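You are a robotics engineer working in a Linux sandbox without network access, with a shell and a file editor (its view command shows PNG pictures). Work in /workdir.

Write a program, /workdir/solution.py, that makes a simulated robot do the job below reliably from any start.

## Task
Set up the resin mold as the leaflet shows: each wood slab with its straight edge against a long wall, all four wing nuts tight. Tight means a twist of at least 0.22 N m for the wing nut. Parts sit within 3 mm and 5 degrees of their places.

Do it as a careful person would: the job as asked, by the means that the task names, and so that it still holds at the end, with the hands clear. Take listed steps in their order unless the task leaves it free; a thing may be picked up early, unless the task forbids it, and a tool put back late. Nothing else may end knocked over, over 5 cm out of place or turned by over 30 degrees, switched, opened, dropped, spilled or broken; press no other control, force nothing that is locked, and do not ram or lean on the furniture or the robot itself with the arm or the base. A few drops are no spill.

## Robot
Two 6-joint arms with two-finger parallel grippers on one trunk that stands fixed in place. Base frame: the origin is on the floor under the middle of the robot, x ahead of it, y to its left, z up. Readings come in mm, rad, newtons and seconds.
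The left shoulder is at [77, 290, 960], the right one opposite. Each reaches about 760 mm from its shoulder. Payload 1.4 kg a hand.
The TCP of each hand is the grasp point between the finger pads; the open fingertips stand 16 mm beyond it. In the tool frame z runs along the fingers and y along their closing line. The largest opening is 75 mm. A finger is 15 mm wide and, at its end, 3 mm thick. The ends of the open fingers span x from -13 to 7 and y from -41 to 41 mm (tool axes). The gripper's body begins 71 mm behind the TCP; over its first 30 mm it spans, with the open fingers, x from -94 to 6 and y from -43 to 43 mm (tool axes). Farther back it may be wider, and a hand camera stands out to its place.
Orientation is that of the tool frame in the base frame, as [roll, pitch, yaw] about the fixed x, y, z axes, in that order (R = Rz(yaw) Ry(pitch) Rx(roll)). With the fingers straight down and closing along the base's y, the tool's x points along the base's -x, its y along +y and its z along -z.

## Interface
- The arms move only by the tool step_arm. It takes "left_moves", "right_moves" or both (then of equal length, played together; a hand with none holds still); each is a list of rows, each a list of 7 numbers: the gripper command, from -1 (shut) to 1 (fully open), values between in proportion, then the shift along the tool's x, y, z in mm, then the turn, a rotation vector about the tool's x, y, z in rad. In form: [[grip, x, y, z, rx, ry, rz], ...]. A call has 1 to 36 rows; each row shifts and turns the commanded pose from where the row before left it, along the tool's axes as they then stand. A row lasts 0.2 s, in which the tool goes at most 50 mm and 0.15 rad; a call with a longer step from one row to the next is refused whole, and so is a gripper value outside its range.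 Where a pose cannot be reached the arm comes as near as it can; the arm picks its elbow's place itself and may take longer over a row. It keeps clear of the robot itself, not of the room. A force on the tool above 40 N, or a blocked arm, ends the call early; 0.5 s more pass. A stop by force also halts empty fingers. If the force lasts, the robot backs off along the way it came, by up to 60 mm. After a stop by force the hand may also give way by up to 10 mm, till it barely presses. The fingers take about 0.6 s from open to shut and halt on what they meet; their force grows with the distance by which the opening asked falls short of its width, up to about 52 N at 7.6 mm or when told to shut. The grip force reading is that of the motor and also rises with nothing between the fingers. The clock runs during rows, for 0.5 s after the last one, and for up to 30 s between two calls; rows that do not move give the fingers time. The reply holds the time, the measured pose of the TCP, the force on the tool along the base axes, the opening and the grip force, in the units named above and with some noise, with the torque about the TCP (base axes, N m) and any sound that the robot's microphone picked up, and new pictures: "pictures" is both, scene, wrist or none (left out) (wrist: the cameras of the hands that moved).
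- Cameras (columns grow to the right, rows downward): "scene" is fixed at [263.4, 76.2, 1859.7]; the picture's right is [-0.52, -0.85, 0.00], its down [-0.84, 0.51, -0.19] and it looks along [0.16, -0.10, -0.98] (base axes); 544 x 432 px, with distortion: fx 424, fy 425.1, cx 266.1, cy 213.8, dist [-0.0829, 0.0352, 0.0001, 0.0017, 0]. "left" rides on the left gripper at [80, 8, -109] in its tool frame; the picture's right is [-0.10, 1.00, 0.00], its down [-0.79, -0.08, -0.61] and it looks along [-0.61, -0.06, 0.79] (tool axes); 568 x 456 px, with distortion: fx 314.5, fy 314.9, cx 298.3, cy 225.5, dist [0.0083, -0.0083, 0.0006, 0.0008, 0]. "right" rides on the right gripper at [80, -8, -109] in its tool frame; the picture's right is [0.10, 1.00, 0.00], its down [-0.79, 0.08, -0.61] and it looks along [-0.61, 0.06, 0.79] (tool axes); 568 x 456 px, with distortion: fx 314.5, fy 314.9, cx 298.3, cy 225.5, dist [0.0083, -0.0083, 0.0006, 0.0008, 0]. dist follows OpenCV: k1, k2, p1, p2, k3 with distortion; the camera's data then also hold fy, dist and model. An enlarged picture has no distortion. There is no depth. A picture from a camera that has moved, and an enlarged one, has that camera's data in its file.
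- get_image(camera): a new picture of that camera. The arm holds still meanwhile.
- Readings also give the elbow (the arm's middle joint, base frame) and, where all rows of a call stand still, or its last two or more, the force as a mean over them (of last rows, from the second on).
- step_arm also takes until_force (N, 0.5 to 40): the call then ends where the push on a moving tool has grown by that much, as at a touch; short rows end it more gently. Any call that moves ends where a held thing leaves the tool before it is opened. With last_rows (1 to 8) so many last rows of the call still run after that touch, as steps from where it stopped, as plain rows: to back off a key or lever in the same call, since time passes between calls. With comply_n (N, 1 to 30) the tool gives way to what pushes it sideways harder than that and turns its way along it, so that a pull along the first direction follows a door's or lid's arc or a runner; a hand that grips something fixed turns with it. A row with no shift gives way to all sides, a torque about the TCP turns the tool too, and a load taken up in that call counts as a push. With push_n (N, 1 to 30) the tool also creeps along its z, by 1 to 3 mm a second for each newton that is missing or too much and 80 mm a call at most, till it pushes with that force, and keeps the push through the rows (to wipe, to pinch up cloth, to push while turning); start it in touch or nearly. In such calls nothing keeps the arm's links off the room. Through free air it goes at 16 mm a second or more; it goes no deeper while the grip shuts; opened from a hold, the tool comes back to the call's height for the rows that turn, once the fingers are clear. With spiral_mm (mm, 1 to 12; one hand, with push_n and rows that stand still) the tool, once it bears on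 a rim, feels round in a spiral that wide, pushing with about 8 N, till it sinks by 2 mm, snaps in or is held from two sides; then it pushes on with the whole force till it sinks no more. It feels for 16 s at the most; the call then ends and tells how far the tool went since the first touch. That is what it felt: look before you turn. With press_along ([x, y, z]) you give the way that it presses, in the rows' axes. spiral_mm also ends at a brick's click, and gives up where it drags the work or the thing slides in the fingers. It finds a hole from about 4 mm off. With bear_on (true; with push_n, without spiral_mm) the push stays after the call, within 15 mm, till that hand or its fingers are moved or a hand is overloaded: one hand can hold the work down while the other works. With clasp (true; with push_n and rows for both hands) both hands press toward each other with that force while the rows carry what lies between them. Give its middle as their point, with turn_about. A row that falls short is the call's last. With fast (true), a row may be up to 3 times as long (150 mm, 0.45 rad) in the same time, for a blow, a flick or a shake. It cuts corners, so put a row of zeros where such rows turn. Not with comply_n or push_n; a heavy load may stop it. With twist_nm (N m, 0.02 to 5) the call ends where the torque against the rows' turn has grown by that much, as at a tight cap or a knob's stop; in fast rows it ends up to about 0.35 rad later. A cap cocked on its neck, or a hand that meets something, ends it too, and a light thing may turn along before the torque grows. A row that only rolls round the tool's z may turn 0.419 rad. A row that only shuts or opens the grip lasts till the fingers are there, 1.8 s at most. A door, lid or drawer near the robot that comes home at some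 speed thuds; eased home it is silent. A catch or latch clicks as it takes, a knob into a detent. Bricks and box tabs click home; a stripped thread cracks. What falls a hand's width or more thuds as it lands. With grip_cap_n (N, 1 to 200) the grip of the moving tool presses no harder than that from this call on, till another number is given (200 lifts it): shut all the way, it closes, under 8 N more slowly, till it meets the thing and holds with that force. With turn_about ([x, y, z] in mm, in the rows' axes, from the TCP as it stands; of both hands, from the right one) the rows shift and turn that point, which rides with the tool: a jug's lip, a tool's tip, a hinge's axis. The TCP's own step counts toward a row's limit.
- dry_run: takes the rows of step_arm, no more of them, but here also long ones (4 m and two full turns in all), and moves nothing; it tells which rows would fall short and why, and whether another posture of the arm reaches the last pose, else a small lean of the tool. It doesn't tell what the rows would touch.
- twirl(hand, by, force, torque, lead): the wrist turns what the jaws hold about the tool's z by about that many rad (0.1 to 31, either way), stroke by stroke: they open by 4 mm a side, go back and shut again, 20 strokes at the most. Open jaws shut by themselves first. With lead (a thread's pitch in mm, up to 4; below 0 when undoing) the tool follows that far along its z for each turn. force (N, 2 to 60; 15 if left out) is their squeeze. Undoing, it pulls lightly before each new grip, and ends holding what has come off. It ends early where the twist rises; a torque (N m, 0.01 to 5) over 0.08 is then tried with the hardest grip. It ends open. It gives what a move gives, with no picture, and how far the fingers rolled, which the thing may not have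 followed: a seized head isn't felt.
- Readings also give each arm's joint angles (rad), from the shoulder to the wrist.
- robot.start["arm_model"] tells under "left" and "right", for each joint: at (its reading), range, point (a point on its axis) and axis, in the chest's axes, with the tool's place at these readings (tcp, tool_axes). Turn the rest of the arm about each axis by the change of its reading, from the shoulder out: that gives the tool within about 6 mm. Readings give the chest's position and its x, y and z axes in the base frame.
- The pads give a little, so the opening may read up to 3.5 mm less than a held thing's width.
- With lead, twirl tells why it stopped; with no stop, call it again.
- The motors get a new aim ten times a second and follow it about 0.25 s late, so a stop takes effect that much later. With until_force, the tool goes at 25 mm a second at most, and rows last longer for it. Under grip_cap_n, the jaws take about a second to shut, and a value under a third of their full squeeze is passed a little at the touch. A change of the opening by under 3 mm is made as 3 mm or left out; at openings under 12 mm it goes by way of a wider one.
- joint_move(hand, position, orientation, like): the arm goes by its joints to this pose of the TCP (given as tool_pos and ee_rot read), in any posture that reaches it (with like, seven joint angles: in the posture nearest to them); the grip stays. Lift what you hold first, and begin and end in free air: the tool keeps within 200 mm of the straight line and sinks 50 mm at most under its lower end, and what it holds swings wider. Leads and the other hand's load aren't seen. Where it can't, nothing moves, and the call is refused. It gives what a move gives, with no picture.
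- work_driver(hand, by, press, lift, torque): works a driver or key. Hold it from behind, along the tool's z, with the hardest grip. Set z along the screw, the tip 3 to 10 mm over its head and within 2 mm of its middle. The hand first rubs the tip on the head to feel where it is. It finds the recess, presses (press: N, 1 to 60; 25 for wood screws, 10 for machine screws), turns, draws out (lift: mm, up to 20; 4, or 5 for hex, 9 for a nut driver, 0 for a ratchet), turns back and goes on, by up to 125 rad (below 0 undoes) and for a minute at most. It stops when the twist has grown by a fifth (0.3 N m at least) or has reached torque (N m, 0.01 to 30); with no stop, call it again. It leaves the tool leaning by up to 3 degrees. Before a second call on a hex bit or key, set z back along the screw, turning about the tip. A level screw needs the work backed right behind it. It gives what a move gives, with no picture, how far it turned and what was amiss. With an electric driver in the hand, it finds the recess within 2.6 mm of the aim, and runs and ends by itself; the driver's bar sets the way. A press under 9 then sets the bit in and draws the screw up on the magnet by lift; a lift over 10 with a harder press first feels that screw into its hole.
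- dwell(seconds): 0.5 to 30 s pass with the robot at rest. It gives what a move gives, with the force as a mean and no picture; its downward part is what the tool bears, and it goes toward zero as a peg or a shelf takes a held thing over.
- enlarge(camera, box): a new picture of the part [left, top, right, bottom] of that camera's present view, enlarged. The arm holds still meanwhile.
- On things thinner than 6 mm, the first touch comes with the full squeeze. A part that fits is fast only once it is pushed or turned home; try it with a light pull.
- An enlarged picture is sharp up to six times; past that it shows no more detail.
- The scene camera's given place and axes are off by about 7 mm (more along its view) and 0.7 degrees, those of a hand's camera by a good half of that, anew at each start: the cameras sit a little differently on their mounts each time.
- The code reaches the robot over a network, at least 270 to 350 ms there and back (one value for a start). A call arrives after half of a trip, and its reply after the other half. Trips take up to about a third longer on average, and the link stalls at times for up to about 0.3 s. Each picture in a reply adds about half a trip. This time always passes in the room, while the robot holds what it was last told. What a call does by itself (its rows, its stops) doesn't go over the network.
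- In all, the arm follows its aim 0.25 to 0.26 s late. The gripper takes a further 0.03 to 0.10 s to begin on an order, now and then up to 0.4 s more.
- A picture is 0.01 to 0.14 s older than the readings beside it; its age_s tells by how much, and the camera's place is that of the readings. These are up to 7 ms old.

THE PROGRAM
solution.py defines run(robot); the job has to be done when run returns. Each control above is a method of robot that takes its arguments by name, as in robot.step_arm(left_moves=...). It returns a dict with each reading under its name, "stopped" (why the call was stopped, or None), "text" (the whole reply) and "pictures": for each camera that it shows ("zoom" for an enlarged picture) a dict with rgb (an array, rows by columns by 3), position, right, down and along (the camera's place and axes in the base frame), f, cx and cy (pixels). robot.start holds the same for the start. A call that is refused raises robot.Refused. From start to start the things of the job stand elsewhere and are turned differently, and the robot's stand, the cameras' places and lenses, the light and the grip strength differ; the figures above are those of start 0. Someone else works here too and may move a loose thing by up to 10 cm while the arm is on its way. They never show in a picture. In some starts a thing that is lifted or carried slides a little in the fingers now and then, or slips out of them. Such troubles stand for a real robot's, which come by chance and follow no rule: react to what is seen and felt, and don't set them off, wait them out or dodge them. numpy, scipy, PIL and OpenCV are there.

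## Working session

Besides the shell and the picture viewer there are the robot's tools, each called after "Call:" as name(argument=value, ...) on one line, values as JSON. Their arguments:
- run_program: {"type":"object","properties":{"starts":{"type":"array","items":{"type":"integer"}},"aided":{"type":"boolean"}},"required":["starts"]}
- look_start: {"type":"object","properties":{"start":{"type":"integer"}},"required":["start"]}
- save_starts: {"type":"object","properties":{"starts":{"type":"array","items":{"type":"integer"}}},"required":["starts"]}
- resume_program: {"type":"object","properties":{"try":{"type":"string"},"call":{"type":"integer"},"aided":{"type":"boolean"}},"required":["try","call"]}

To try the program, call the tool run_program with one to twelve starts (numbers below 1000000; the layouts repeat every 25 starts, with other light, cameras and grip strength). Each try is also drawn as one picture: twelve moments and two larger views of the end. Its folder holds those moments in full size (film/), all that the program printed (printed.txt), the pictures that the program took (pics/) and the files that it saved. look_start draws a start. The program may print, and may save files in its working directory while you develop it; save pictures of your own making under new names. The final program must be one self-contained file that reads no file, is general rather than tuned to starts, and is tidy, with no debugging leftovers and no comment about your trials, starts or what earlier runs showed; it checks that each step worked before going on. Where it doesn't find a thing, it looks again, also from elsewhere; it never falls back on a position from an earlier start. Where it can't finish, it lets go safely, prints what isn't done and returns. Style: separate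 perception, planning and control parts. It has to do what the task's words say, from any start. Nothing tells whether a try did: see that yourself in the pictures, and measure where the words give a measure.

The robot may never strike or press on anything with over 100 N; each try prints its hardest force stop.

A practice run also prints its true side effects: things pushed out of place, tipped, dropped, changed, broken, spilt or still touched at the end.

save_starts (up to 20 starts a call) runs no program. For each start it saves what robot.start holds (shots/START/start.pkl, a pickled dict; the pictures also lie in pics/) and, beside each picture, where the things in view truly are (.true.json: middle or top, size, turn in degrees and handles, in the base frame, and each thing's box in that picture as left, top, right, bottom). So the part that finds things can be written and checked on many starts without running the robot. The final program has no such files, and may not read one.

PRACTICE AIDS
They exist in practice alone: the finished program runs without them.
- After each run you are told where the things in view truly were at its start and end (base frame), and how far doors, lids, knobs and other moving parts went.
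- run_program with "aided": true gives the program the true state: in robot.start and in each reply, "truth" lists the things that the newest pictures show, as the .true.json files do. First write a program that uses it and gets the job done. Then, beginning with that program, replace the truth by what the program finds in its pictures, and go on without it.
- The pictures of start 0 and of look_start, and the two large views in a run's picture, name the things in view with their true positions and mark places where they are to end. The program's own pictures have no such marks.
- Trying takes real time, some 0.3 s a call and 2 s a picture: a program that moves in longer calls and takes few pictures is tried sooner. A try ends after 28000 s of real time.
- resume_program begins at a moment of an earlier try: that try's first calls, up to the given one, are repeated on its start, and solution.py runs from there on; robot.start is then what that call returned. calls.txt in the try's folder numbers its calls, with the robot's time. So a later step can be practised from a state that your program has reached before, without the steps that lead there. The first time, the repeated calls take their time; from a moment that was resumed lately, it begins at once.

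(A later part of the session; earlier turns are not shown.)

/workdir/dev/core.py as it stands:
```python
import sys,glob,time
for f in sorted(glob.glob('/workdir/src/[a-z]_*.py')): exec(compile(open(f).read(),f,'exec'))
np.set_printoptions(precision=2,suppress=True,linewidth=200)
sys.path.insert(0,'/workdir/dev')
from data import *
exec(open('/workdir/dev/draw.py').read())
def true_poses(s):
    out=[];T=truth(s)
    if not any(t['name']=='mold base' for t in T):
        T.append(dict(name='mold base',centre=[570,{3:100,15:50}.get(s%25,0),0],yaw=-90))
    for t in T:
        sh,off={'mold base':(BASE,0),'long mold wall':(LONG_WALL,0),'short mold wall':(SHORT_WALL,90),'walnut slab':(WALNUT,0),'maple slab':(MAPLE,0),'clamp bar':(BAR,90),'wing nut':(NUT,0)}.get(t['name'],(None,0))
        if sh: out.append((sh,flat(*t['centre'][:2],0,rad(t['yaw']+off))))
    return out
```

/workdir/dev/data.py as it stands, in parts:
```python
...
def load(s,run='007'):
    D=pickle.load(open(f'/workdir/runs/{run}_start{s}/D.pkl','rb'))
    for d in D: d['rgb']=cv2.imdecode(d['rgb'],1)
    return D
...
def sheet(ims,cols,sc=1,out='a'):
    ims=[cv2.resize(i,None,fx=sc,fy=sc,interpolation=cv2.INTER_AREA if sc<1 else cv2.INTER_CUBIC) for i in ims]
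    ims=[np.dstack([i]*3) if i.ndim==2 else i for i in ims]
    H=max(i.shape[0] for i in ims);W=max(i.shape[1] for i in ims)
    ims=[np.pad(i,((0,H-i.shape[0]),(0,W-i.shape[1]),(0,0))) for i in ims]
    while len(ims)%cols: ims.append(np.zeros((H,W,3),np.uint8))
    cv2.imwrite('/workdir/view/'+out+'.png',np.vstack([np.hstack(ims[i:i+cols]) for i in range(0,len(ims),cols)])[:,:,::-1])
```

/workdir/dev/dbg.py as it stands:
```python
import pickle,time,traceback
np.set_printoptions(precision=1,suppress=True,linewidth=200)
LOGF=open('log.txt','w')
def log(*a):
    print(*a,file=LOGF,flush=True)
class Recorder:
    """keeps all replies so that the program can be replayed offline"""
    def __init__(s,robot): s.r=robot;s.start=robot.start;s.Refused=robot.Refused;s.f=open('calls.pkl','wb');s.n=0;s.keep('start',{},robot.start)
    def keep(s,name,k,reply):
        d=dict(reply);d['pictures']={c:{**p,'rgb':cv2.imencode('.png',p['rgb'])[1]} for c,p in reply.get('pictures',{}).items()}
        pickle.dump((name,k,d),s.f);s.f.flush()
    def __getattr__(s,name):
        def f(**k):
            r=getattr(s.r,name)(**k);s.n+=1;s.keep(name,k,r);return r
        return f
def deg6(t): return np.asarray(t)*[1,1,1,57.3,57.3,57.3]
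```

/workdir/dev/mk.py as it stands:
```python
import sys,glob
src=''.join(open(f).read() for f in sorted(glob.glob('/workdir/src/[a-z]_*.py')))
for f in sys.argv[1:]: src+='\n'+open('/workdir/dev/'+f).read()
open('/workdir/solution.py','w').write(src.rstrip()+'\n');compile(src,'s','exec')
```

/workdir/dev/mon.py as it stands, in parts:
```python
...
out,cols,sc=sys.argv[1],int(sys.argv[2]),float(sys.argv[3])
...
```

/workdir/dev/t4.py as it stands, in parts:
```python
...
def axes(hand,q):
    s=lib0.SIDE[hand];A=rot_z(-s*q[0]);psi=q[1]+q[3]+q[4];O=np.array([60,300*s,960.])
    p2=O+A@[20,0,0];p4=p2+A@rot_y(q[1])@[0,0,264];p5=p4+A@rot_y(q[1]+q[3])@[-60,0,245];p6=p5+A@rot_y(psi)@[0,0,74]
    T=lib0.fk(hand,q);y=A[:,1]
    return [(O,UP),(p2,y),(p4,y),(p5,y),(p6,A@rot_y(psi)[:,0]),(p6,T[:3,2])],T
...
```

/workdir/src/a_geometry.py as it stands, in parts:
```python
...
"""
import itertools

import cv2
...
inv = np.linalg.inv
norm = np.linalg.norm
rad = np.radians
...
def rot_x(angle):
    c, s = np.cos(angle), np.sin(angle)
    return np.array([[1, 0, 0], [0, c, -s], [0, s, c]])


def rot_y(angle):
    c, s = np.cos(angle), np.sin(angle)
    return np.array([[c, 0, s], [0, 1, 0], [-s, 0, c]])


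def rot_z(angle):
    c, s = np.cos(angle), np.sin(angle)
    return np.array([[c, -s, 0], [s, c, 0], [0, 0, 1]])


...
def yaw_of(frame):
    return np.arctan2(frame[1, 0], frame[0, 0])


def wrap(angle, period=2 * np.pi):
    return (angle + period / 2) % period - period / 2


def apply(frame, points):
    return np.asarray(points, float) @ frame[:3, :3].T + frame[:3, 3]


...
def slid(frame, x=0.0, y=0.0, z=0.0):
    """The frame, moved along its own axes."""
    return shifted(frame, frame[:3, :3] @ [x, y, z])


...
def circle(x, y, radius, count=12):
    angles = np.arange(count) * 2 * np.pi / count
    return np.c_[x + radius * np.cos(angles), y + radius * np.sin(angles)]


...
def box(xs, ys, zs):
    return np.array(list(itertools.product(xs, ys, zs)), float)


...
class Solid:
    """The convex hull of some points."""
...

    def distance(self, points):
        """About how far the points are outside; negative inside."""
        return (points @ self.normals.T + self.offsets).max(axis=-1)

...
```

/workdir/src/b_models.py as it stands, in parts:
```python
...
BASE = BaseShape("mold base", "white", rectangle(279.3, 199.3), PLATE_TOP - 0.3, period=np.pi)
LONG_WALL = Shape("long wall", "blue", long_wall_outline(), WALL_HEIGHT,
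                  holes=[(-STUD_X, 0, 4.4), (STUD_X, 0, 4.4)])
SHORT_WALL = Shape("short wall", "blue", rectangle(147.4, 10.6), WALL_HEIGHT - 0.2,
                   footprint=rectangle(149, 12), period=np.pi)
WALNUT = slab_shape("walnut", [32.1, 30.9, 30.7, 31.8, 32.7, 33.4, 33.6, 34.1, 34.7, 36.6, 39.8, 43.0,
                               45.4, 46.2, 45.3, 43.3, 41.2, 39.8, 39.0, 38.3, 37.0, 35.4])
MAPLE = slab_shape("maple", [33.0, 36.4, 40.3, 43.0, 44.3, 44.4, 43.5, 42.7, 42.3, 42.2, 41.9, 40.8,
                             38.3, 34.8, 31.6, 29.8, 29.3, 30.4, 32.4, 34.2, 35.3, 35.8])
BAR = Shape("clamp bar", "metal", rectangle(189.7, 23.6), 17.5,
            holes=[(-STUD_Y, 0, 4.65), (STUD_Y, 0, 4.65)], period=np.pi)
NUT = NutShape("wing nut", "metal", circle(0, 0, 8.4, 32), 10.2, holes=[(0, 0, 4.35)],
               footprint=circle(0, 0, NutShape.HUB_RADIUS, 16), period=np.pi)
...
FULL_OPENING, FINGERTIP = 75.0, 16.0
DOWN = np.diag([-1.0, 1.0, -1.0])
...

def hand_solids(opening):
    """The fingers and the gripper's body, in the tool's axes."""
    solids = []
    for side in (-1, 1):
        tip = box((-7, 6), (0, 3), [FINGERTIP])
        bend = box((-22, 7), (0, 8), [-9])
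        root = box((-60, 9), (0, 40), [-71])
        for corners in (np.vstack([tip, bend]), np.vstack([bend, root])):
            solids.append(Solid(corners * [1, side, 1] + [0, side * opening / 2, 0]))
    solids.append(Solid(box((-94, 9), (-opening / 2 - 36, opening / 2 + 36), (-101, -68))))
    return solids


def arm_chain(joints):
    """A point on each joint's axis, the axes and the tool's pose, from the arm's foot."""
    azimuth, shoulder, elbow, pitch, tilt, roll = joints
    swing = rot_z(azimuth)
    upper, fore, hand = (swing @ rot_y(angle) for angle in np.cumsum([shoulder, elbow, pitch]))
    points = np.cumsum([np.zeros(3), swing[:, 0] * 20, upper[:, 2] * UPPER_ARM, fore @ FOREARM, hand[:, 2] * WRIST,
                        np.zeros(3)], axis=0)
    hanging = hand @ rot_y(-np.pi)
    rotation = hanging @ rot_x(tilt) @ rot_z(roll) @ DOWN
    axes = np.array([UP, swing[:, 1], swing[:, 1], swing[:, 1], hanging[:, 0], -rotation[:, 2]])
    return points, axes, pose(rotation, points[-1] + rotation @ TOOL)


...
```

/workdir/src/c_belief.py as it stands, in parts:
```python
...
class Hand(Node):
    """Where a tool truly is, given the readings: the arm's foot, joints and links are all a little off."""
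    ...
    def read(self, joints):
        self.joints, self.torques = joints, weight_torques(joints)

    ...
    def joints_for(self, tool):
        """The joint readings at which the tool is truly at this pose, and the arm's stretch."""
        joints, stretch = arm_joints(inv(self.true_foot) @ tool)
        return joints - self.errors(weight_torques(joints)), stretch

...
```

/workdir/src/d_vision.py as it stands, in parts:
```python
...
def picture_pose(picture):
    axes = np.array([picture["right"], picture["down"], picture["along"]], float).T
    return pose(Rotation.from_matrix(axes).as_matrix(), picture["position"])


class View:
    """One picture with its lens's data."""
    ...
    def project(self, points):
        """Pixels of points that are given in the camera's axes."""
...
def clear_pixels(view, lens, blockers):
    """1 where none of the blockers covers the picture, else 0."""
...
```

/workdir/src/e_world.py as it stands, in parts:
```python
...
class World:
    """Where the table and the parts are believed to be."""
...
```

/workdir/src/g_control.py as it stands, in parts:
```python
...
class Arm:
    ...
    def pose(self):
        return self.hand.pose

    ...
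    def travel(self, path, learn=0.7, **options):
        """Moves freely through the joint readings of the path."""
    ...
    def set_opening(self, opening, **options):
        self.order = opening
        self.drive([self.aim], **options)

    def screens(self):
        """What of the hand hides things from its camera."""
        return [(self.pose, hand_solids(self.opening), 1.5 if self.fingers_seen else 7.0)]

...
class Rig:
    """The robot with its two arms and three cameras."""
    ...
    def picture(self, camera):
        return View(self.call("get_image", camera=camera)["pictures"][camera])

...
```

```bash
cd /workdir; cat dev/data.py dev/draw.py dev/mon.py; cat > dev/chk_map.py <<'E'
exec(open('/workdir/dev/core.py').read())
import pickle,re
for d in sys.argv[1:]:
    s=int(re.search(r'start(\d+)',d).group(1))
    M=pickle.load(open(d+'/map.pkl','rb'));T=true_poses(s%25)
    print('==',s,open(d+'/log.txt').readline().strip(),len(M),len(T))
    line=[]
    for n,P in M:
        c=[(norm(P[:2,3]-Q[:2,3]),sh,Q) for sh,Q in T if sh.name==n]
        if not c: continue
        e,sh,Q=min(c,key=lambda x:x[0])
        line.append('%s(%.1f %.1f %.1f°)'%(n[:3],*(P[:2,3]-Q[:2,3]),np.degrees(wrap(yaw_of(P)-yaw_of(Q),sh.period))))
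    print(' '.join(line),'z %.1f'%M[0][1][2,3])
E
python dev/chk_map.py runs/008_*; grep -h "look" runs/008_*/log.txt | awk '{for(i=1;i<=NF;i++) if($i=="agree") printf "%s:%s ", $3,$(i+2)} NR%10==0{print ""}'; grep -h servo runs/008_start{3,4,5,6}/log.txt
```

```text
import pickle,cv2,numpy as np,json,glob,re
def load(s,run='007'):
    D=pickle.load(open(f'/workdir/runs/{run}_start{s}/D.pkl','rb'))
    for d in D: d['rgb']=cv2.imdecode(d['rgb'],1)
    return D
def truth(s):
    th={}
    for c in ['scene','left','right']:
        for t in json.load(open(f'/workdir/shots/{s%25}/pics/000_{c}.true.json'))['things']:
            th[(t['name'],tuple(t['centre']))]=t
    return list(th.values())
def sheet(ims,cols,sc=1,out='a'):
    ims=[cv2.resize(i,None,fx=sc,fy=sc,interpolation=cv2.INTER_AREA if sc<1 else cv2.INTER_CUBIC) for i in ims]
    ims=[np.dstack([i]*3) if i.ndim==2 else i for i in ims]
    H=max(i.shape[0] for i in ims);W=max(i.shape[1] for i in ims)
    ims=[np.pad(i,((0,H-i.shape[0]),(0,W-i.shape[1]),(0,0))) for i in ims]
    while len(ims)%cols: ims.append(np.zeros((H,W,3),np.uint8))
    cv2.imwrite('/workdir/view/'+out+'.png',np.vstack([np.hstack(ims[i:i+cols]) for i in range(0,len(ims),cols)])[:,:,::-1])
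def draw(view,lens,bodies,matches=(),sc=1):
    im=cv2.resize(view.rgb.astype(np.uint8),None,fx=sc,fy=sc,interpolation=cv2.INTER_CUBIC)
    dot=lambda p,c: cv2.circle(im,(int(round((p[0]+.5)*sc-.5)),int(round((p[1]+.5)*sc-.5))),0,c,-1)
    for b in bodies:
        T=inv(lens)@b.pose
        for p in view.project(apply(T,b.shape.edges(inv(T)[:3,3])[0]))[::2]: dot(p,(255,255,0))
    for b,v,zoom,(pts,ac,found,merit,w) in matches:
        if v is not view: continue
        px=view.project(apply(inv(lens)@b.pose,pts));e=np.abs((px*ac).sum(1,keepdims=True)-found)+99*(merit<.04)
        for p,k in zip(px,e.min(1)): dot(p,(0,255,0) if k<.6+.5*zoom else (255,0,0))
    return im
import sys,cv2,numpy as np
# mon.py out cols scale files...
out,cols,sc=sys.argv[1],int(sys.argv[2]),float(sys.argv[3])
ims=[]
for f in sys.argv[4:]:
    im=cv2.imread(f); im=cv2.resize(im,None,fx=sc,fy=sc,interpolation=cv2.INTER_AREA if sc<1 else cv2.INTER_CUBIC)
    cv2.putText(im,f.split('/')[-1][:-4],(4,14),0,0.45,(0,255,255),1); ims.append(im)
H=max(i.shape[0] for i in ims);W=max(i.shape[1] for i in ims)
ims=[np.pad(i,((0,H-i.shape[0]),(0,W-i.shape[1]),(0,0))) for i in ims]
while len(ims)%cols: ims.append(np.zeros((H,W,3),np.uint8))
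cv2.imwrite('/workdir/view/'+out+'.png',np.vstack([np.hstack(ims[i:i+cols]) for i in range(0,len(ims),cols)]))
== 1 tiles 5 lost [] 740.2341541402403 13 13
mol(7.6 3.8 0.2°) lon(7.3 3.7 0.0°) lon(6.4 3.4 -0.2°) sho(7.8 3.4 0.3°) sho(7.9 2.6 0.7°) map(8.1 4.4 0.0°) wal(7.8 3.7 -0.3°) cla(6.4 3.1 0.2°) cla(6.7 3.1 0.5°) win(8.5 2.5 -0.0°) win(9.4 3.1 -0.1°) win(8.5 3.4 -0.1°) win(8.7 3.5 0.3°) z 738.7
== 18 tiles 5 lost ['short wall'] 728.951893983677 13 13
mol(7.6 -4.9 -0.1°) lon(7.5 -5.3 -0.4°) lon(7.9 -4.8 0.0°) sho(8.1 -5.3 0.1°) sho(7.9 -5.0 -0.5°) map(6.8 -4.6 -0.3°) wal(7.2 -4.6 -0.1°) cla(7.9 -5.1 -0.3°) cla(8.2 -5.0 -0.2°) win(7.4 -4.8 -0.3°) win(8.1 -5.7 -0.2°) win(7.7 -5.2 1.1°) win(203.7 960.7 63.5°) z 738.2
== 2 tiles 5 lost [] 734.7527040723946 13 13
mol(2.7 -6.1 -0.8°) lon(4.8 -5.6 -0.7°) lon(5.8 -6.4 -0.7°) sho(3.7 -3.8 -0.2°) sho(1.3 -3.7 -1.2°) map(-0.9 -3.8 -1.0°) wal(-0.4 -5.0 -1.2°) cla(7.0 -6.7 -0.8°) cla(8.5 -8.4 -0.8°) win(-2.0 -3.4 -1.1°) win(-3.5 -5.7 -0.3°) win(-2.4 -5.0 -1.3°) win(-3.0 -4.8 -0.4°) z 738.9
== 3 tiles 4 lost [] 749.0295327831338 13 13
mol(4.7 -0.7 -0.1°) lon(5.3 -0.9 0.1°) lon(5.1 -0.6 0.2°) sho(4.7 -0.6 0.2°) sho(5.5 0.0 0.2°) map(4.5 0.1 -0.5°) wal(4.4 -0.5 -0.1°) cla(5.3 -1.2 0.2°) cla(5.4 -0.3 0.1°) win(4.6 -0.9 0.8°) win(4.4 0.1 -0.4°) win(4.6 -0.1 0.1°) win(4.5 -0.8 -0.5°) z 738.7
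== 4 tiles 4 lost ['short wall'] 734.6846563388227 13 13
mol(-1.5 -12.0 -1.1°) lon(4.3 -12.0 -1.1°) lon(2.9 -11.0 -1.5°) sho(0.3 -8.8 -1.1°) sho(-3.8 -9.5 -0.6°) map(-7.0 -13.0 -0.9°) wal(-5.6 -11.0 -1.0°) cla(5.5 -10.6 -0.8°) cla(8.1 -11.2 -1.1°) win(-10.7 -11.7 -0.7°) win(-9.0 -11.3 -0.8°) win(-9.4 -15.1 -1.0°) win(-8.1 -9.0 -0.9°) z 737.6
== 5 tiles 3 lost [] 736.9312908380589 13 13
mol(-3.2 -5.7 -0.6°) lon(-1.5 -5.0 -0.5°) lon(-0.7 -5.2 -0.3°) sho(-4.1 -4.4 -0.5°) sho(-1.9 -4.7 -0.9°) map(-7.1 -4.6 -0.0°) wal(-5.1 -4.6 -0.8°) cla(0.2 -5.3 -0.8°) cla(1.9 -5.6 -0.7°) win(-7.4 -4.2 -0.8°) win(-7.5 -4.8 -0.1°) win(-6.7 -4.3 0.3°) win(-7.5 -5.3 -0.4°) z 740.0
== 6 tiles 4 lost [] 738.063038908881 13 13
mol(1.8 -2.2 -0.1°) lon(2.4 -2.9 0.3°) lon(2.2 -2.2 -0.2°) sho(2.1 -1.5 -0.4°) sho(1.7 -2.1 0.1°) map(1.0 -2.0 0.1°) wal(1.2 -1.3 -0.5°) cla(3.1 -2.2 -0.0°) cla(3.2 -2.3 0.2°) win(0.9 -2.3 0.3°) win(1.3 -1.4 -0.1°) win(0.5 -2.5 -0.1°) win(1.3 -1.8 -0.7°) z 740.3
== 7 tiles 5 lost ['short wall'] 743.9376948062412 13 13
mol(-8.5 -2.0 -0.1°) lon(-7.5 -1.8 -0.1°) lon(-7.4 -2.2 -0.3°) sho(-8.5 -1.2 0.3°) sho(-7.3 -1.0 0.2°) map(-9.6 -1.3 -0.0°) wal(-8.8 -0.8 -0.0°) cla(-7.4 -2.0 0.1°) cla(-6.6 -2.6 -0.1°) win(-9.0 -2.3 3.2°) win(-9.2 -2.1 2.3°) win(-8.9 -1.7 -0.4°) win(-9.1 -2.3 -1.2°) z 739.3
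True:0.95 True:1.00 True:0.95 True:0.92 True:0.95 False:0.99 True:0.98 True:0.87 True:0.95 True:0.97 
False:0.99 True:0.98 True:0.99 True:0.94 True:0.98 True:0.96 True:0.98 True:0.97 True:0.99 True:0.94 
False:0.96 True:0.99 True:1.00 True:0.93 True:0.96 True:0.96 True:0.95 True:0.93 True:0.91 True:0.96 
False:0.97 True:0.99 True:0.99 True:0.99 True:0.96 False:0.99 True:0.97 True:0.95 True:0.96 True:0.97 
False:1.00 True:0.99 True:0.98 True:0.95 True:0.95 True:0.96 True:0.91 True:0.88 True:0.89 True:0.94 
False:0.97 True:0.35 True:0.97 True:0.98 True:0.99 False:0.99 True:0.96 True:0.91 True:0.94 True:0.98 
False:0.97 True:0.99 True:0.99 True:0.98 True:0.93 False:0.99 True:0.97 True:0.91 True:0.94 True:0.98 
False:1.00 True:0.99 True:0.98 True:0.90 True:0.97 False:0.93 True:0.91 True:0.90 True:0.90 True:0.93 
servo [ 1.3  0.8 -0.5 -0.1 -0.1  0.2] [-0.7 -0.1  1.4] [-0.8 -0.3  1.4] [-0.3  0.4 -1.3] [ 1.8 -1.3 -0.8] [-0.9  0.3  1.9]
servo [-1.9 -0.6 -0.8  0.1  0.6 -0. ] [ 0.8 -0.4  0. ] [0.1 0.3 1. ] [-0.3 -0.6  0.9] [-0.2  1.   1.2] [-0.6 -1.2 -1. ]
servo [-0.6  0.4 -0.1  0.1  0.1 -0. ] [-0.7 -0.3  0.6] [2.1 0.4 2. ] [ 1.2 -1.   0.3] [-0.3  0.2  0.1] [-1.3  0.4 -1.5]
servo [ 0.4  0.7 -0.7 -0.1 -0.2  0.3] [ 1.1 -1.1  1.8] [1.1 0.8 1.6] [ 0.7 -0.9  1.1] [ 0.3  0.3 -0. ] [-0.2  0.2  0.3]
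servo [ 0.2 -0.9 -0.1 -0.   0.1  0.1] [ 1.8 -0.  -0.2] [-0.1 -0.9  0.1] [-1.3  1.5 -0.9] [-0.5 -0.9  1. ] [ 0.5  1.  -0.9]
servo [ 1.3  0.4  2.3  0.1  0.  -0.1] [ 1.  -0.8  0.4] [-2.   0.9  0. ] [ 0.4 -0.9  1.9] [0.9 0.1 0. ] [-0.3 -0.5 -1. ]
servo [-0.3 -0.6 -1.3  0.1  0.  -0.1] [-0.5  0.1 -0.3] [-0.4  0.1 -0.3] [-0.4  0.1 -0.2] [-0.3  0.1 -0.1] [0.4 0.5 1.5]
servo [-1.2  0.2 -1.1  0.4  0.4 -0.2] [-0.2  0.3 -0.5] [0.3 0.1 0.6] [-0.8 -0.7  0.3] [-0.1  0.5  0.6] [-0.5  0.5  0.7]
servo [ 0.4 -0.6  0.1 -0.  -0.1 -0. ] [1.8 0.8 1.7] [ 1.  -1.   1.5] [ 1.3 -0.2  1.8] [ 0.5 -0.3  0.8] [-1.7  0.3 -3.7]
servo [-0.  -0.7  0.  -0.4 -0.3 -0.1] [1.1 0.2 2.3] [ 1.9 -1.1 -0.4] [-1.1  0.6 -0.7] [-0.3 -0.2 -0.5] [0.5 0.4 0.1]
servo [-0.7  0.5 -0.4 -0.1 -0.2  0.2] [ 0.5 -0.5  2.1] [ 1.1 -1.1 -0.1] [-0.5  1.2 -0.8] [-1.1 -1.3 -0.7] [ 0.9 -0.6  0.8]
servo [ 0.7  0.3 -0.   0.1  0.  -0.1] [1.6 0.2 1.1] [0.  0.1 0.4] [-0.1 -0.2  0.3] [-0.1 -0.   0.1] [0.8 0.2 2.1]
```

```bash
cd /workdir; cat > dev/dist.py <<'E'
exec(open('/workdir/dev/core.py').read())
for s in range(25):
    T=true_poses(s);out=[]
    for sh,P in T:
        d=[norm(P[:2,3]-[60,k*300]) for k in (1,-1)]
        if sh is BASE: out.insert(0,'B(%d,%d)'%tuple(P[:2,3]))
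    for S in (LONG_WALL,SHORT_WALL,MAPLE,WALNUT,BAR,NUT):
        o=[]
        for sh,P in T:
            if sh is S:
                d=[norm(P[:2,3]-[60,k*300]) for k in (1,-1)];k=int(np.argmin(d));az=np.arctan2(*(P[:2,3]-[60,300-600*k])[::-1])
                o.append('%d%s'%(d[k],'LR'[k])+('' if S is NUT else '/%d'%abs(np.degrees(wrap(yaw_of(P)-az,np.pi)))))
        out.append(S.name[:2]+' '+' '.join(o))
    print(s,' | '.join(out))
E
python dev/dist.py; python dev/mon.py a 3 0.9 shots/{1,2,5,13,15,20}/pics/000_scene.png
```

```text
0 B(570,0) | lo 519L/14 559L/4 | sh 360L/53 386R/55 | ma 442R/0 | wa 528R/16 | cl 449L/12 524L/26 | wi 357R 411R 438R 649R
1 B(570,150) | lo 468L/3 578L/14 | sh 325L/80 419L/61 | ma 497R/22 | wa 482R/26 | cl 507L/38 523L/22 | wi 508R 375R 466R 706R
2 B(570,100) | lo 460L/2 482L/9 | sh 360L/29 461L/46 | ma 446R/12 | wa 536R/19 | cl 541L/2 653L/59 | wi 383R 491R 454R 510R
3 B(570,100) | lo 450L/1 533L/2 | sh 351L/85 425R/75 | ma 434R/13 | wa 547R/19 | cl 448L/2 618L/4 | wi 319R 426R 555R 641R
4 B(570,0) | lo 466L/11 469L/4 | sh 406L/52 369R/62 | ma 575R/5 | wa 497R/12 | cl 426L/17 491L/8 | wi 391R 487R 534R 668R
5 B(570,150) | lo 471L/7 467L/12 | sh 360L/69 431L/63 | ma 515R/16 | wa 514R/37 | cl 508L/21 545L/85 | wi 348R 486R 403R 540R
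6 B(570,50) | lo 468L/3 490L/1 | sh 383L/53 383R/53 | ma 472R/6 | wa 485R/27 | cl 536L/6 526L/1 | wi 413R 349R 530R 586R
7 B(570,0) | lo 504L/15 440L/9 | sh 363L/66 393R/40 | ma 450R/0 | wa 489R/10 | cl 549L/0 507L/55 | wi 513R 416R 470R 606R
8 B(570,0) | lo 443L/12 505L/0 | sh 477R/50 378R/60 | ma 515R/7 | wa 492R/10 | cl 489L/3 505L/88 | wi 496R 578R 558R 718R
9 B(570,50) | lo 506L/6 549L/1 | sh 330L/74 385L/65 | ma 554R/4 | wa 455R/14 | cl 472L/40 568L/42 | wi 338R 503R 461R 568R
10 B(570,0) | lo 559L/16 559L/9 | sh 380L/79 420R/39 | ma 454R/6 | wa 485R/13 | cl 428L/0 581L/87 | wi 363R 456R 410R 631R
11 B(570,50) | lo 502L/3 454L/2 | sh 412L/58 423R/63 | ma 521R/1 | wa 516R/21 | cl 400L/12 584L/59 | wi 368R 463R 533R 699R
12 B(570,150) | lo 501L/6 482L/4 | sh 324L/52 411L/46 | ma 462R/15 | wa 551R/31 | cl 553L/24 573L/12 | wi 353R 418R 612R 724R
13 B(520,200) | lo 449L/17 502L/16 | sh 312L/79 405L/48 | ma 523R/18 | wa 547R/32 | cl 421L/33 506L/48 | wi 315R 458R 434R 511R
14 B(570,0) | lo 502L/8 504L/13 | sh 369L/48 407R/30 | ma 464R/2 | wa 485R/14 | cl 537L/2 507L/4 | wi 403R 470R 566R 707R
15 B(570,50) | lo 498L/5 490L/0 | sh 361L/89 375R/71 | ma 494R/4 | wa 519R/16 | cl 472L/16 634L/29 | wi 339R 345R 486R 523R
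16 B(570,0) | lo 504L/9 467L/4 | sh 378L/45 381R/60 | ma 418R/14 | wa 486R/9 | cl 496L/1 625L/69 | wi 399R 479R 629R 691R
17 B(570,0) | lo 466L/15 497L/6 | sh 462L/48 381R/46 | ma 433R/0 | wa 488R/13 | cl 531L/11 423L/28 | wi 353R 424R 544R 663R
18 B(570,50) | lo 456L/20 476L/4 | sh 384L/56 417R/53 | ma 497R/2 | wa 524R/21 | cl 498L/46 556L/18 | wi 347R 449R 507R 507R
19 B(570,0) | lo 472L/8 496L/6 | sh 371L/51 389R/63 | ma 536R/0 | wa 421R/12 | cl 455L/6 646L/40 | wi 476R 511R 656R 591R
20 B(570,50) | lo 438L/2 516L/14 | sh 377L/77 420R/58 | ma 527R/6 | wa 496R/19 | cl 581L/16 515L/13 | wi 444R 472R 616R 472R
21 B(470,200) | lo 395L/17 421L/20 | sh 217L/79 321L/29 | ma 374R/32 | wa 417R/30 | cl 365L/29 515L/71 | wi 255R 315R 470R 545R
22 B(570,0) | lo 516L/11 502L/4 | sh 365L/62 369R/50 | ma 417R/9 | wa 470R/12 | cl 530L/17 419L/48 | wi 388R 431R 542R 590R
23 B(570,0) | lo 466L/13 497L/6 | sh 421L/79 358R/49 | ma 586R/2 | wa 513R/4 | cl 405L/1 504L/76 | wi 509R 429R 572R 646R
24 B(570,0) | lo 506L/10 493L/8 | sh 438L/51 386R/42 | ma 545R/5 | wa 492R/9 | cl 319L/85 525L/73 | wi 397R 396R 533R 692R
```

View /workdir/view/a.png

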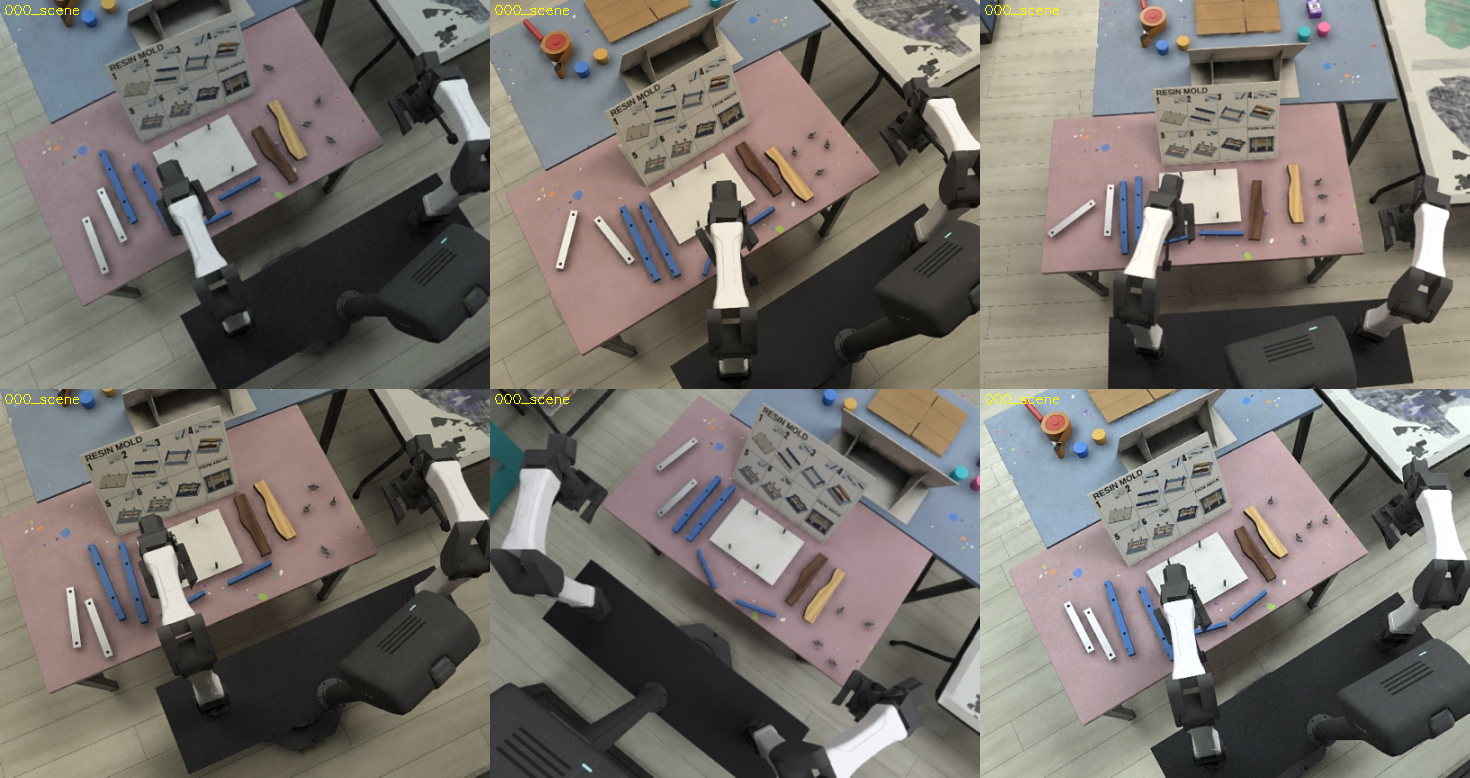

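```bash
cd /workdir; cat > dev/x2.py <<'E'
def run(robot):
    W=World();rig=Rig(Recorder(robot),W);L,R=rig.arms
    def go(arm,T,**k): arm.travel([arm.hand.joints_for(T)[0]],pace=48,turn_pace=.148,**k)
    out=[]
    # the right camera looks about level toward +y
    go(R,pose(rot_x(rad(50))@rot_z(rad(90))@DOWN,(400,-170,900)))
    print(R.joints)
    for roll,op in [(0,75),(90,75),(90,0),(-90,75),(45,75)]:
        go(L,pose(rot_z(rad(roll)-.0)@DOWN,(400,110,900)));L.set_opening(op)
        v=rig.picture('right');out.append((v,R.camera.pose,L.pose,L.opening,L.joints,L.hand.true_foot))
    pickle.dump([(dict(rgb=v.rgb.astype(np.uint8),focal=v.focal,centre=v.centre,dist=v.dist),*r) for v,*r in out],open('hand.pkl','wb'))
E
python - <<'E'
exec(open('/workdir/dev/core.py').read())
h=Hand(pose(position=(60,-300,960)))
for a in (50,-50):
  for r in (90,-90):
    T=pose(rot_x(rad(a))@rot_z(rad(r))@DOWN,(400,-170,900));print(a,r,h.joints_for(T),T[:3,:3]@[-.61,0,.79],apply(T,[80,0,-109]))
h=Hand(pose(position=(60,300,960)))
for r in (0,90,-90): print(h.joints_for(pose(rot_z(rad(r))@DOWN,(400,110,900))))
E
```

```text
50 90 (array([0.09, 0.32, 1.89, 0.83, 0.87, 1.43]), np.float64(349.2220726359835)) [ 0.    1.   -0.04] [ 400.   -304.92  908.78]
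50 -90 (array([-0.08,  0.49,  1.94,  0.8 ,  0.87, -1.45]), np.float64(338.8304300317413)) [ 0.    0.21 -0.98] [ 400.   -202.08 1031.35]
-50 90 (array([ 0.7 ,  1.02,  1.05,  1.73, -0.62,  0.66]), np.float64(474.3471232454431)) [ 0.   -0.21 -0.98] [ 400.   -137.92 1031.35]
-50 -90 (array([ 0.59,  0.77,  1.23,  1.73, -0.68, -2.37]), np.float64(453.57692855973653)) [ 0.   -1.   -0.04] [400.   -35.08 908.78]
(array([-0.46,  0.65,  1.29,  1.21, -0.01,  0.46]), np.float64(446.360644999563))
(array([-0.4 ,  0.42,  1.64,  1.08, -0.01,  1.97]), np.float64(393.6138610319181))
(array([-0.6 ,  0.58,  1.39,  1.17, -0.01, -0.97]), np.float64(432.0564167932439))
```

```bash
cd /workdir; sed -i 's/(400,-170,900)))/(400,-100,990)))/; s/(400,110,900)/(400,120,900)/' dev/x2.py; python dev/mk.py dbg.py x2.py
```

```text
(no output)
```

Call:
run_program(starts=[0])

```text
start 0: the program ran to its end; ended at 28 s after 16 calls; force stops 0; side effects: none; picture: runs/009_start0/film.png
truly, at the start (base frame, mm): long mold wall middle [564.0, 175.0, 753.0], turned 1.0 degrees; short mold wall middle [365.0, 108.0, 753.0], turned 4.0 degrees; walnut slab middle [578.0, -194.0, 749.0], turned -5.0 degrees; clamp bar middle [507.0, 347.0, 749.0], turned 84.0 degrees; long mold wall middle [618.0, 266.0, 753.0], turned 1.0 degrees; short mold wall middle [414.0, -144.0, 753.0], turned -11.0 degrees; maple slab middle [502.0, -312.0, 749.0], turned -2.0 degrees; clamp bar middle [569.0, 426.0, 749.0], turned -103.0 degrees; wing nut middle [392.0, -433.0, 750.0], turned -129.0 degrees; wing nut middle [446.0, -442.0, 750.0], turned 84.0 degrees; wing nut middle [490.0, -385.0, 750.0], turned 96.0 degrees; wing nut middle [709.0, -273.0, 750.0], turned 104.0 degrees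; mold base middle [570.0, 0.0, 772.0], turned -90.0 degrees
truly, at the end (base frame, mm): long mold wall middle [564.0, 175.0, 753.0], turned 1.0 degrees; short mold wall middle [365.0, 108.0, 753.0], turned 4.0 degrees; walnut slab middle [578.0, -194.0, 749.0], turned -5.0 degrees; clamp bar middle [507.0, 347.0, 749.0], turned 84.0 degrees; long mold wall middle [618.0, 266.0, 753.0], turned 1.0 degrees; short mold wall middle [414.0, -144.0, 753.0], turned -11.0 degrees; maple slab middle [502.0, -312.0, 749.0], turned -2.0 degrees; clamp bar middle [569.0, 426.0, 749.0], turned -103.0 degrees; wing nut middle [709.0, -273.0, 750.0], turned 104.0 degrees; mold base middle [570.0, 0.0, 772.0], turned -90.0 degrees; mold leaflet middle [815.0, -5.0, 873.0], turned -92.0 degrees
[0.3 0.2 1.6 0.9 0.8 1.1]
```

```bash
cd /workdir; cat > dev/t11.py <<'E'
exec(open('/workdir/dev/core.py').read())
import pickle
D=pickle.load(open('runs/009_start0/hand.pkl','rb'));ims=[]
for v,lens,T,op,j,foot in D[:4]:
    V=View(dict(rgb=v['rgb'],f=v['focal'][0],fy=v['focal'][1],cx=v['centre'][0]+.5,cy=v['centre'][1]+.5,dist=v['dist']))
    im=(255*(v['rgb']/255.)**.55).astype(np.uint8);sc=1.7;im=cv2.resize(im,None,fx=sc,fy=sc,interpolation=cv2.INTER_CUBIC)
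    for s in hand_solids(op):
        px=V.project(apply(inv(lens)@T,s.corners))*sc;cv2.polylines(im,[cv2.convexHull(px.astype(np.int32))],True,(255,255,0),1)
    c=V.project(apply(inv(lens)@T,[80,8,-109]))*sc;cv2.circle(im,tuple(c.astype(int)),4,(255,0,0),-1)
    ims.append(im[:int(330*sc),int(90*sc):int(510*sc)])
sheet(ims,2)
E
python dev/t11.py
```

```text
(no output)
```

View /workdir/view/a.png

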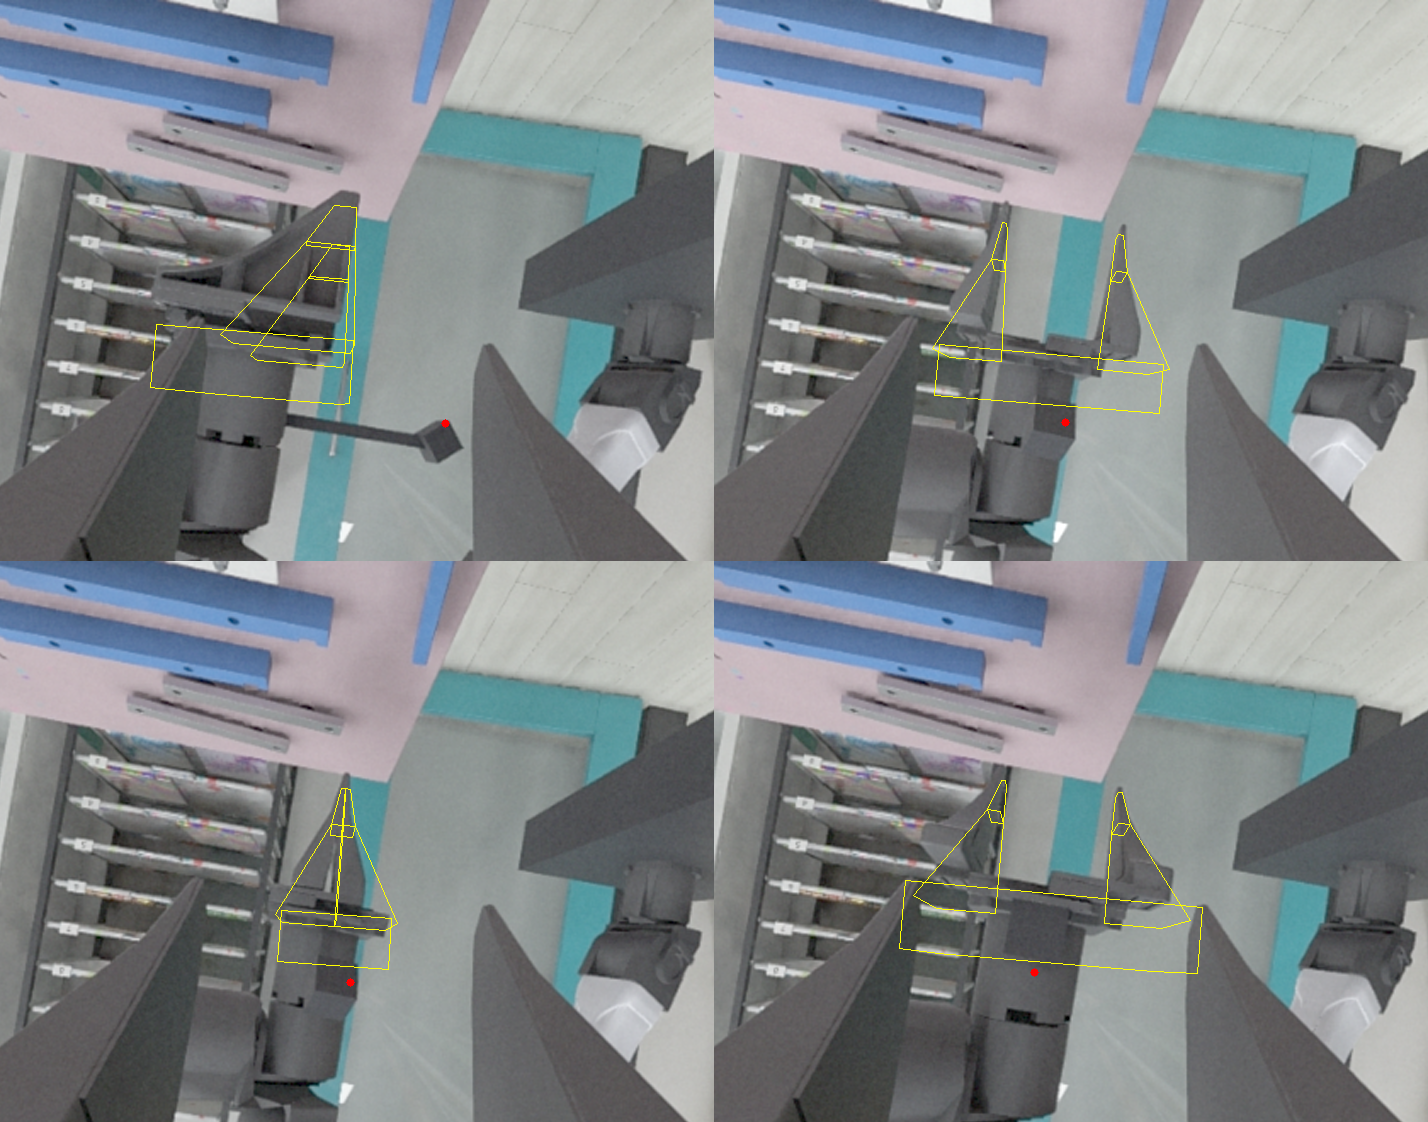

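```bash
cd /workdir; python - <<'E'
import re
s=open('src/b_models.py').read()
a=s.index('def hand_solids(opening):');b=s.index('def arm_chain(joints):')
s=s[:a]+'''@functools.cache
def hand_solids(opening):
    """The fingers, the gripper's body and the camera, in the tool's axes."""
    sections = [box((-7, 6), (0, 3), [FINGERTIP]), box((-30, 7), (0, 8), [-9]), box((-58, 8), (0, 19), [-33]),
                box((-100, 9), (0, 28), (-46, -64))]
    solids = [Solid(np.vstack(pair) * [1, side, 1] + [0, side * opening / 2, 0])
              for side in (-1, 1) for pair in zip(sections, sections[1:])]
    return solids + [Solid(box((-94, 9), (-43, 43), (-64, -80))), Solid(box((-76, -12), (-32, 32), (-80, -200)))]


@functools.cache
def hand_points(opening):
    """Points all over the hand and its camera, in the tool's axes."""
    camera = Solid(box((-10, 10), (-30, 30), (-22, 0)) @ rot_y(-rad(37.6)).T + [80, 0, -109])
    return np.vstack([solid.points(8.0) for solid in [*hand_solids(opening), camera]])


'''+s[b:]
open('src/b_models.py','w').write(s)
s=open('src/a_geometry.py').read()
s=s.replace('import itertools\n','import functools\nimport itertools\n')
s=s.replace('''    def distance(self, points):''','''    def points(self, step):
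        """Points at about this step on the edges and across the faces."""
        lines = [np.linspace(*self.corners[pair], int(norm(np.diff(self.corners[pair], axis=0)) / step) + 2)
                 for pair in map(list, {tuple(sorted(pair)) for face in ConvexHull(self.corners).simplices
                                        for pair in itertools.combinations(face, 2)})]
        return np.unique(np.vstack(lines).round(1), axis=0)

    def distance(self, points):''')
open('src/a_geometry.py','w').write(s)
s=open('src/g_control.py').read()
s=s.replace('hand_solids(self.opening)','hand_solids(round(self.opening))')
open('src/g_control.py','w').write(s)
s=open('dev/t11.py').read()
s=s.replace('    im=(255','    T=slid(T,0,0,8);op=round(op)\n    im=(255').replace("    c=V.project","    for p in V.project(apply(inv(lens)@T,hand_points(op)[hand_points(op)[:,0]>40]))*sc: cv2.circle(im,tuple(p.astype(int)),0,(0,255,0),-1)\n    c=V.project").replace('D[:4]','D[:2]')
s=s.replace('sheet(ims,2)','''
f=open('runs/008_start1/calls.pkl','rb');st=pickle.load(f)[2]
for k in range(12):
    n,a,r=pickle.load(f)
    if 'left' in r['pictures']: break
p=r['pictures']['left'];p['rgb']=cv2.imdecode(p['rgb'],1);V=View(p);T=pose(Rotation.from_euler('xyz',r['left_ee_rot']).as_matrix(),r['left_tool_pos']);im=(255*(p['rgb']/255.)**.55).astype(np.uint8)
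ims+= [im.copy(),(clear_pixels(V,picture_pose(p),[(T,hand_solids(75),0)])[...,None]*.5+.5)*im];ims[-1]=ims[-1].astype(np.uint8)
print(len(hand_points(75)));sheet(ims,2,.8)''')
open('dev/t11.py','w').write(s)
E
python dev/t11.py
```

```text
1160
```

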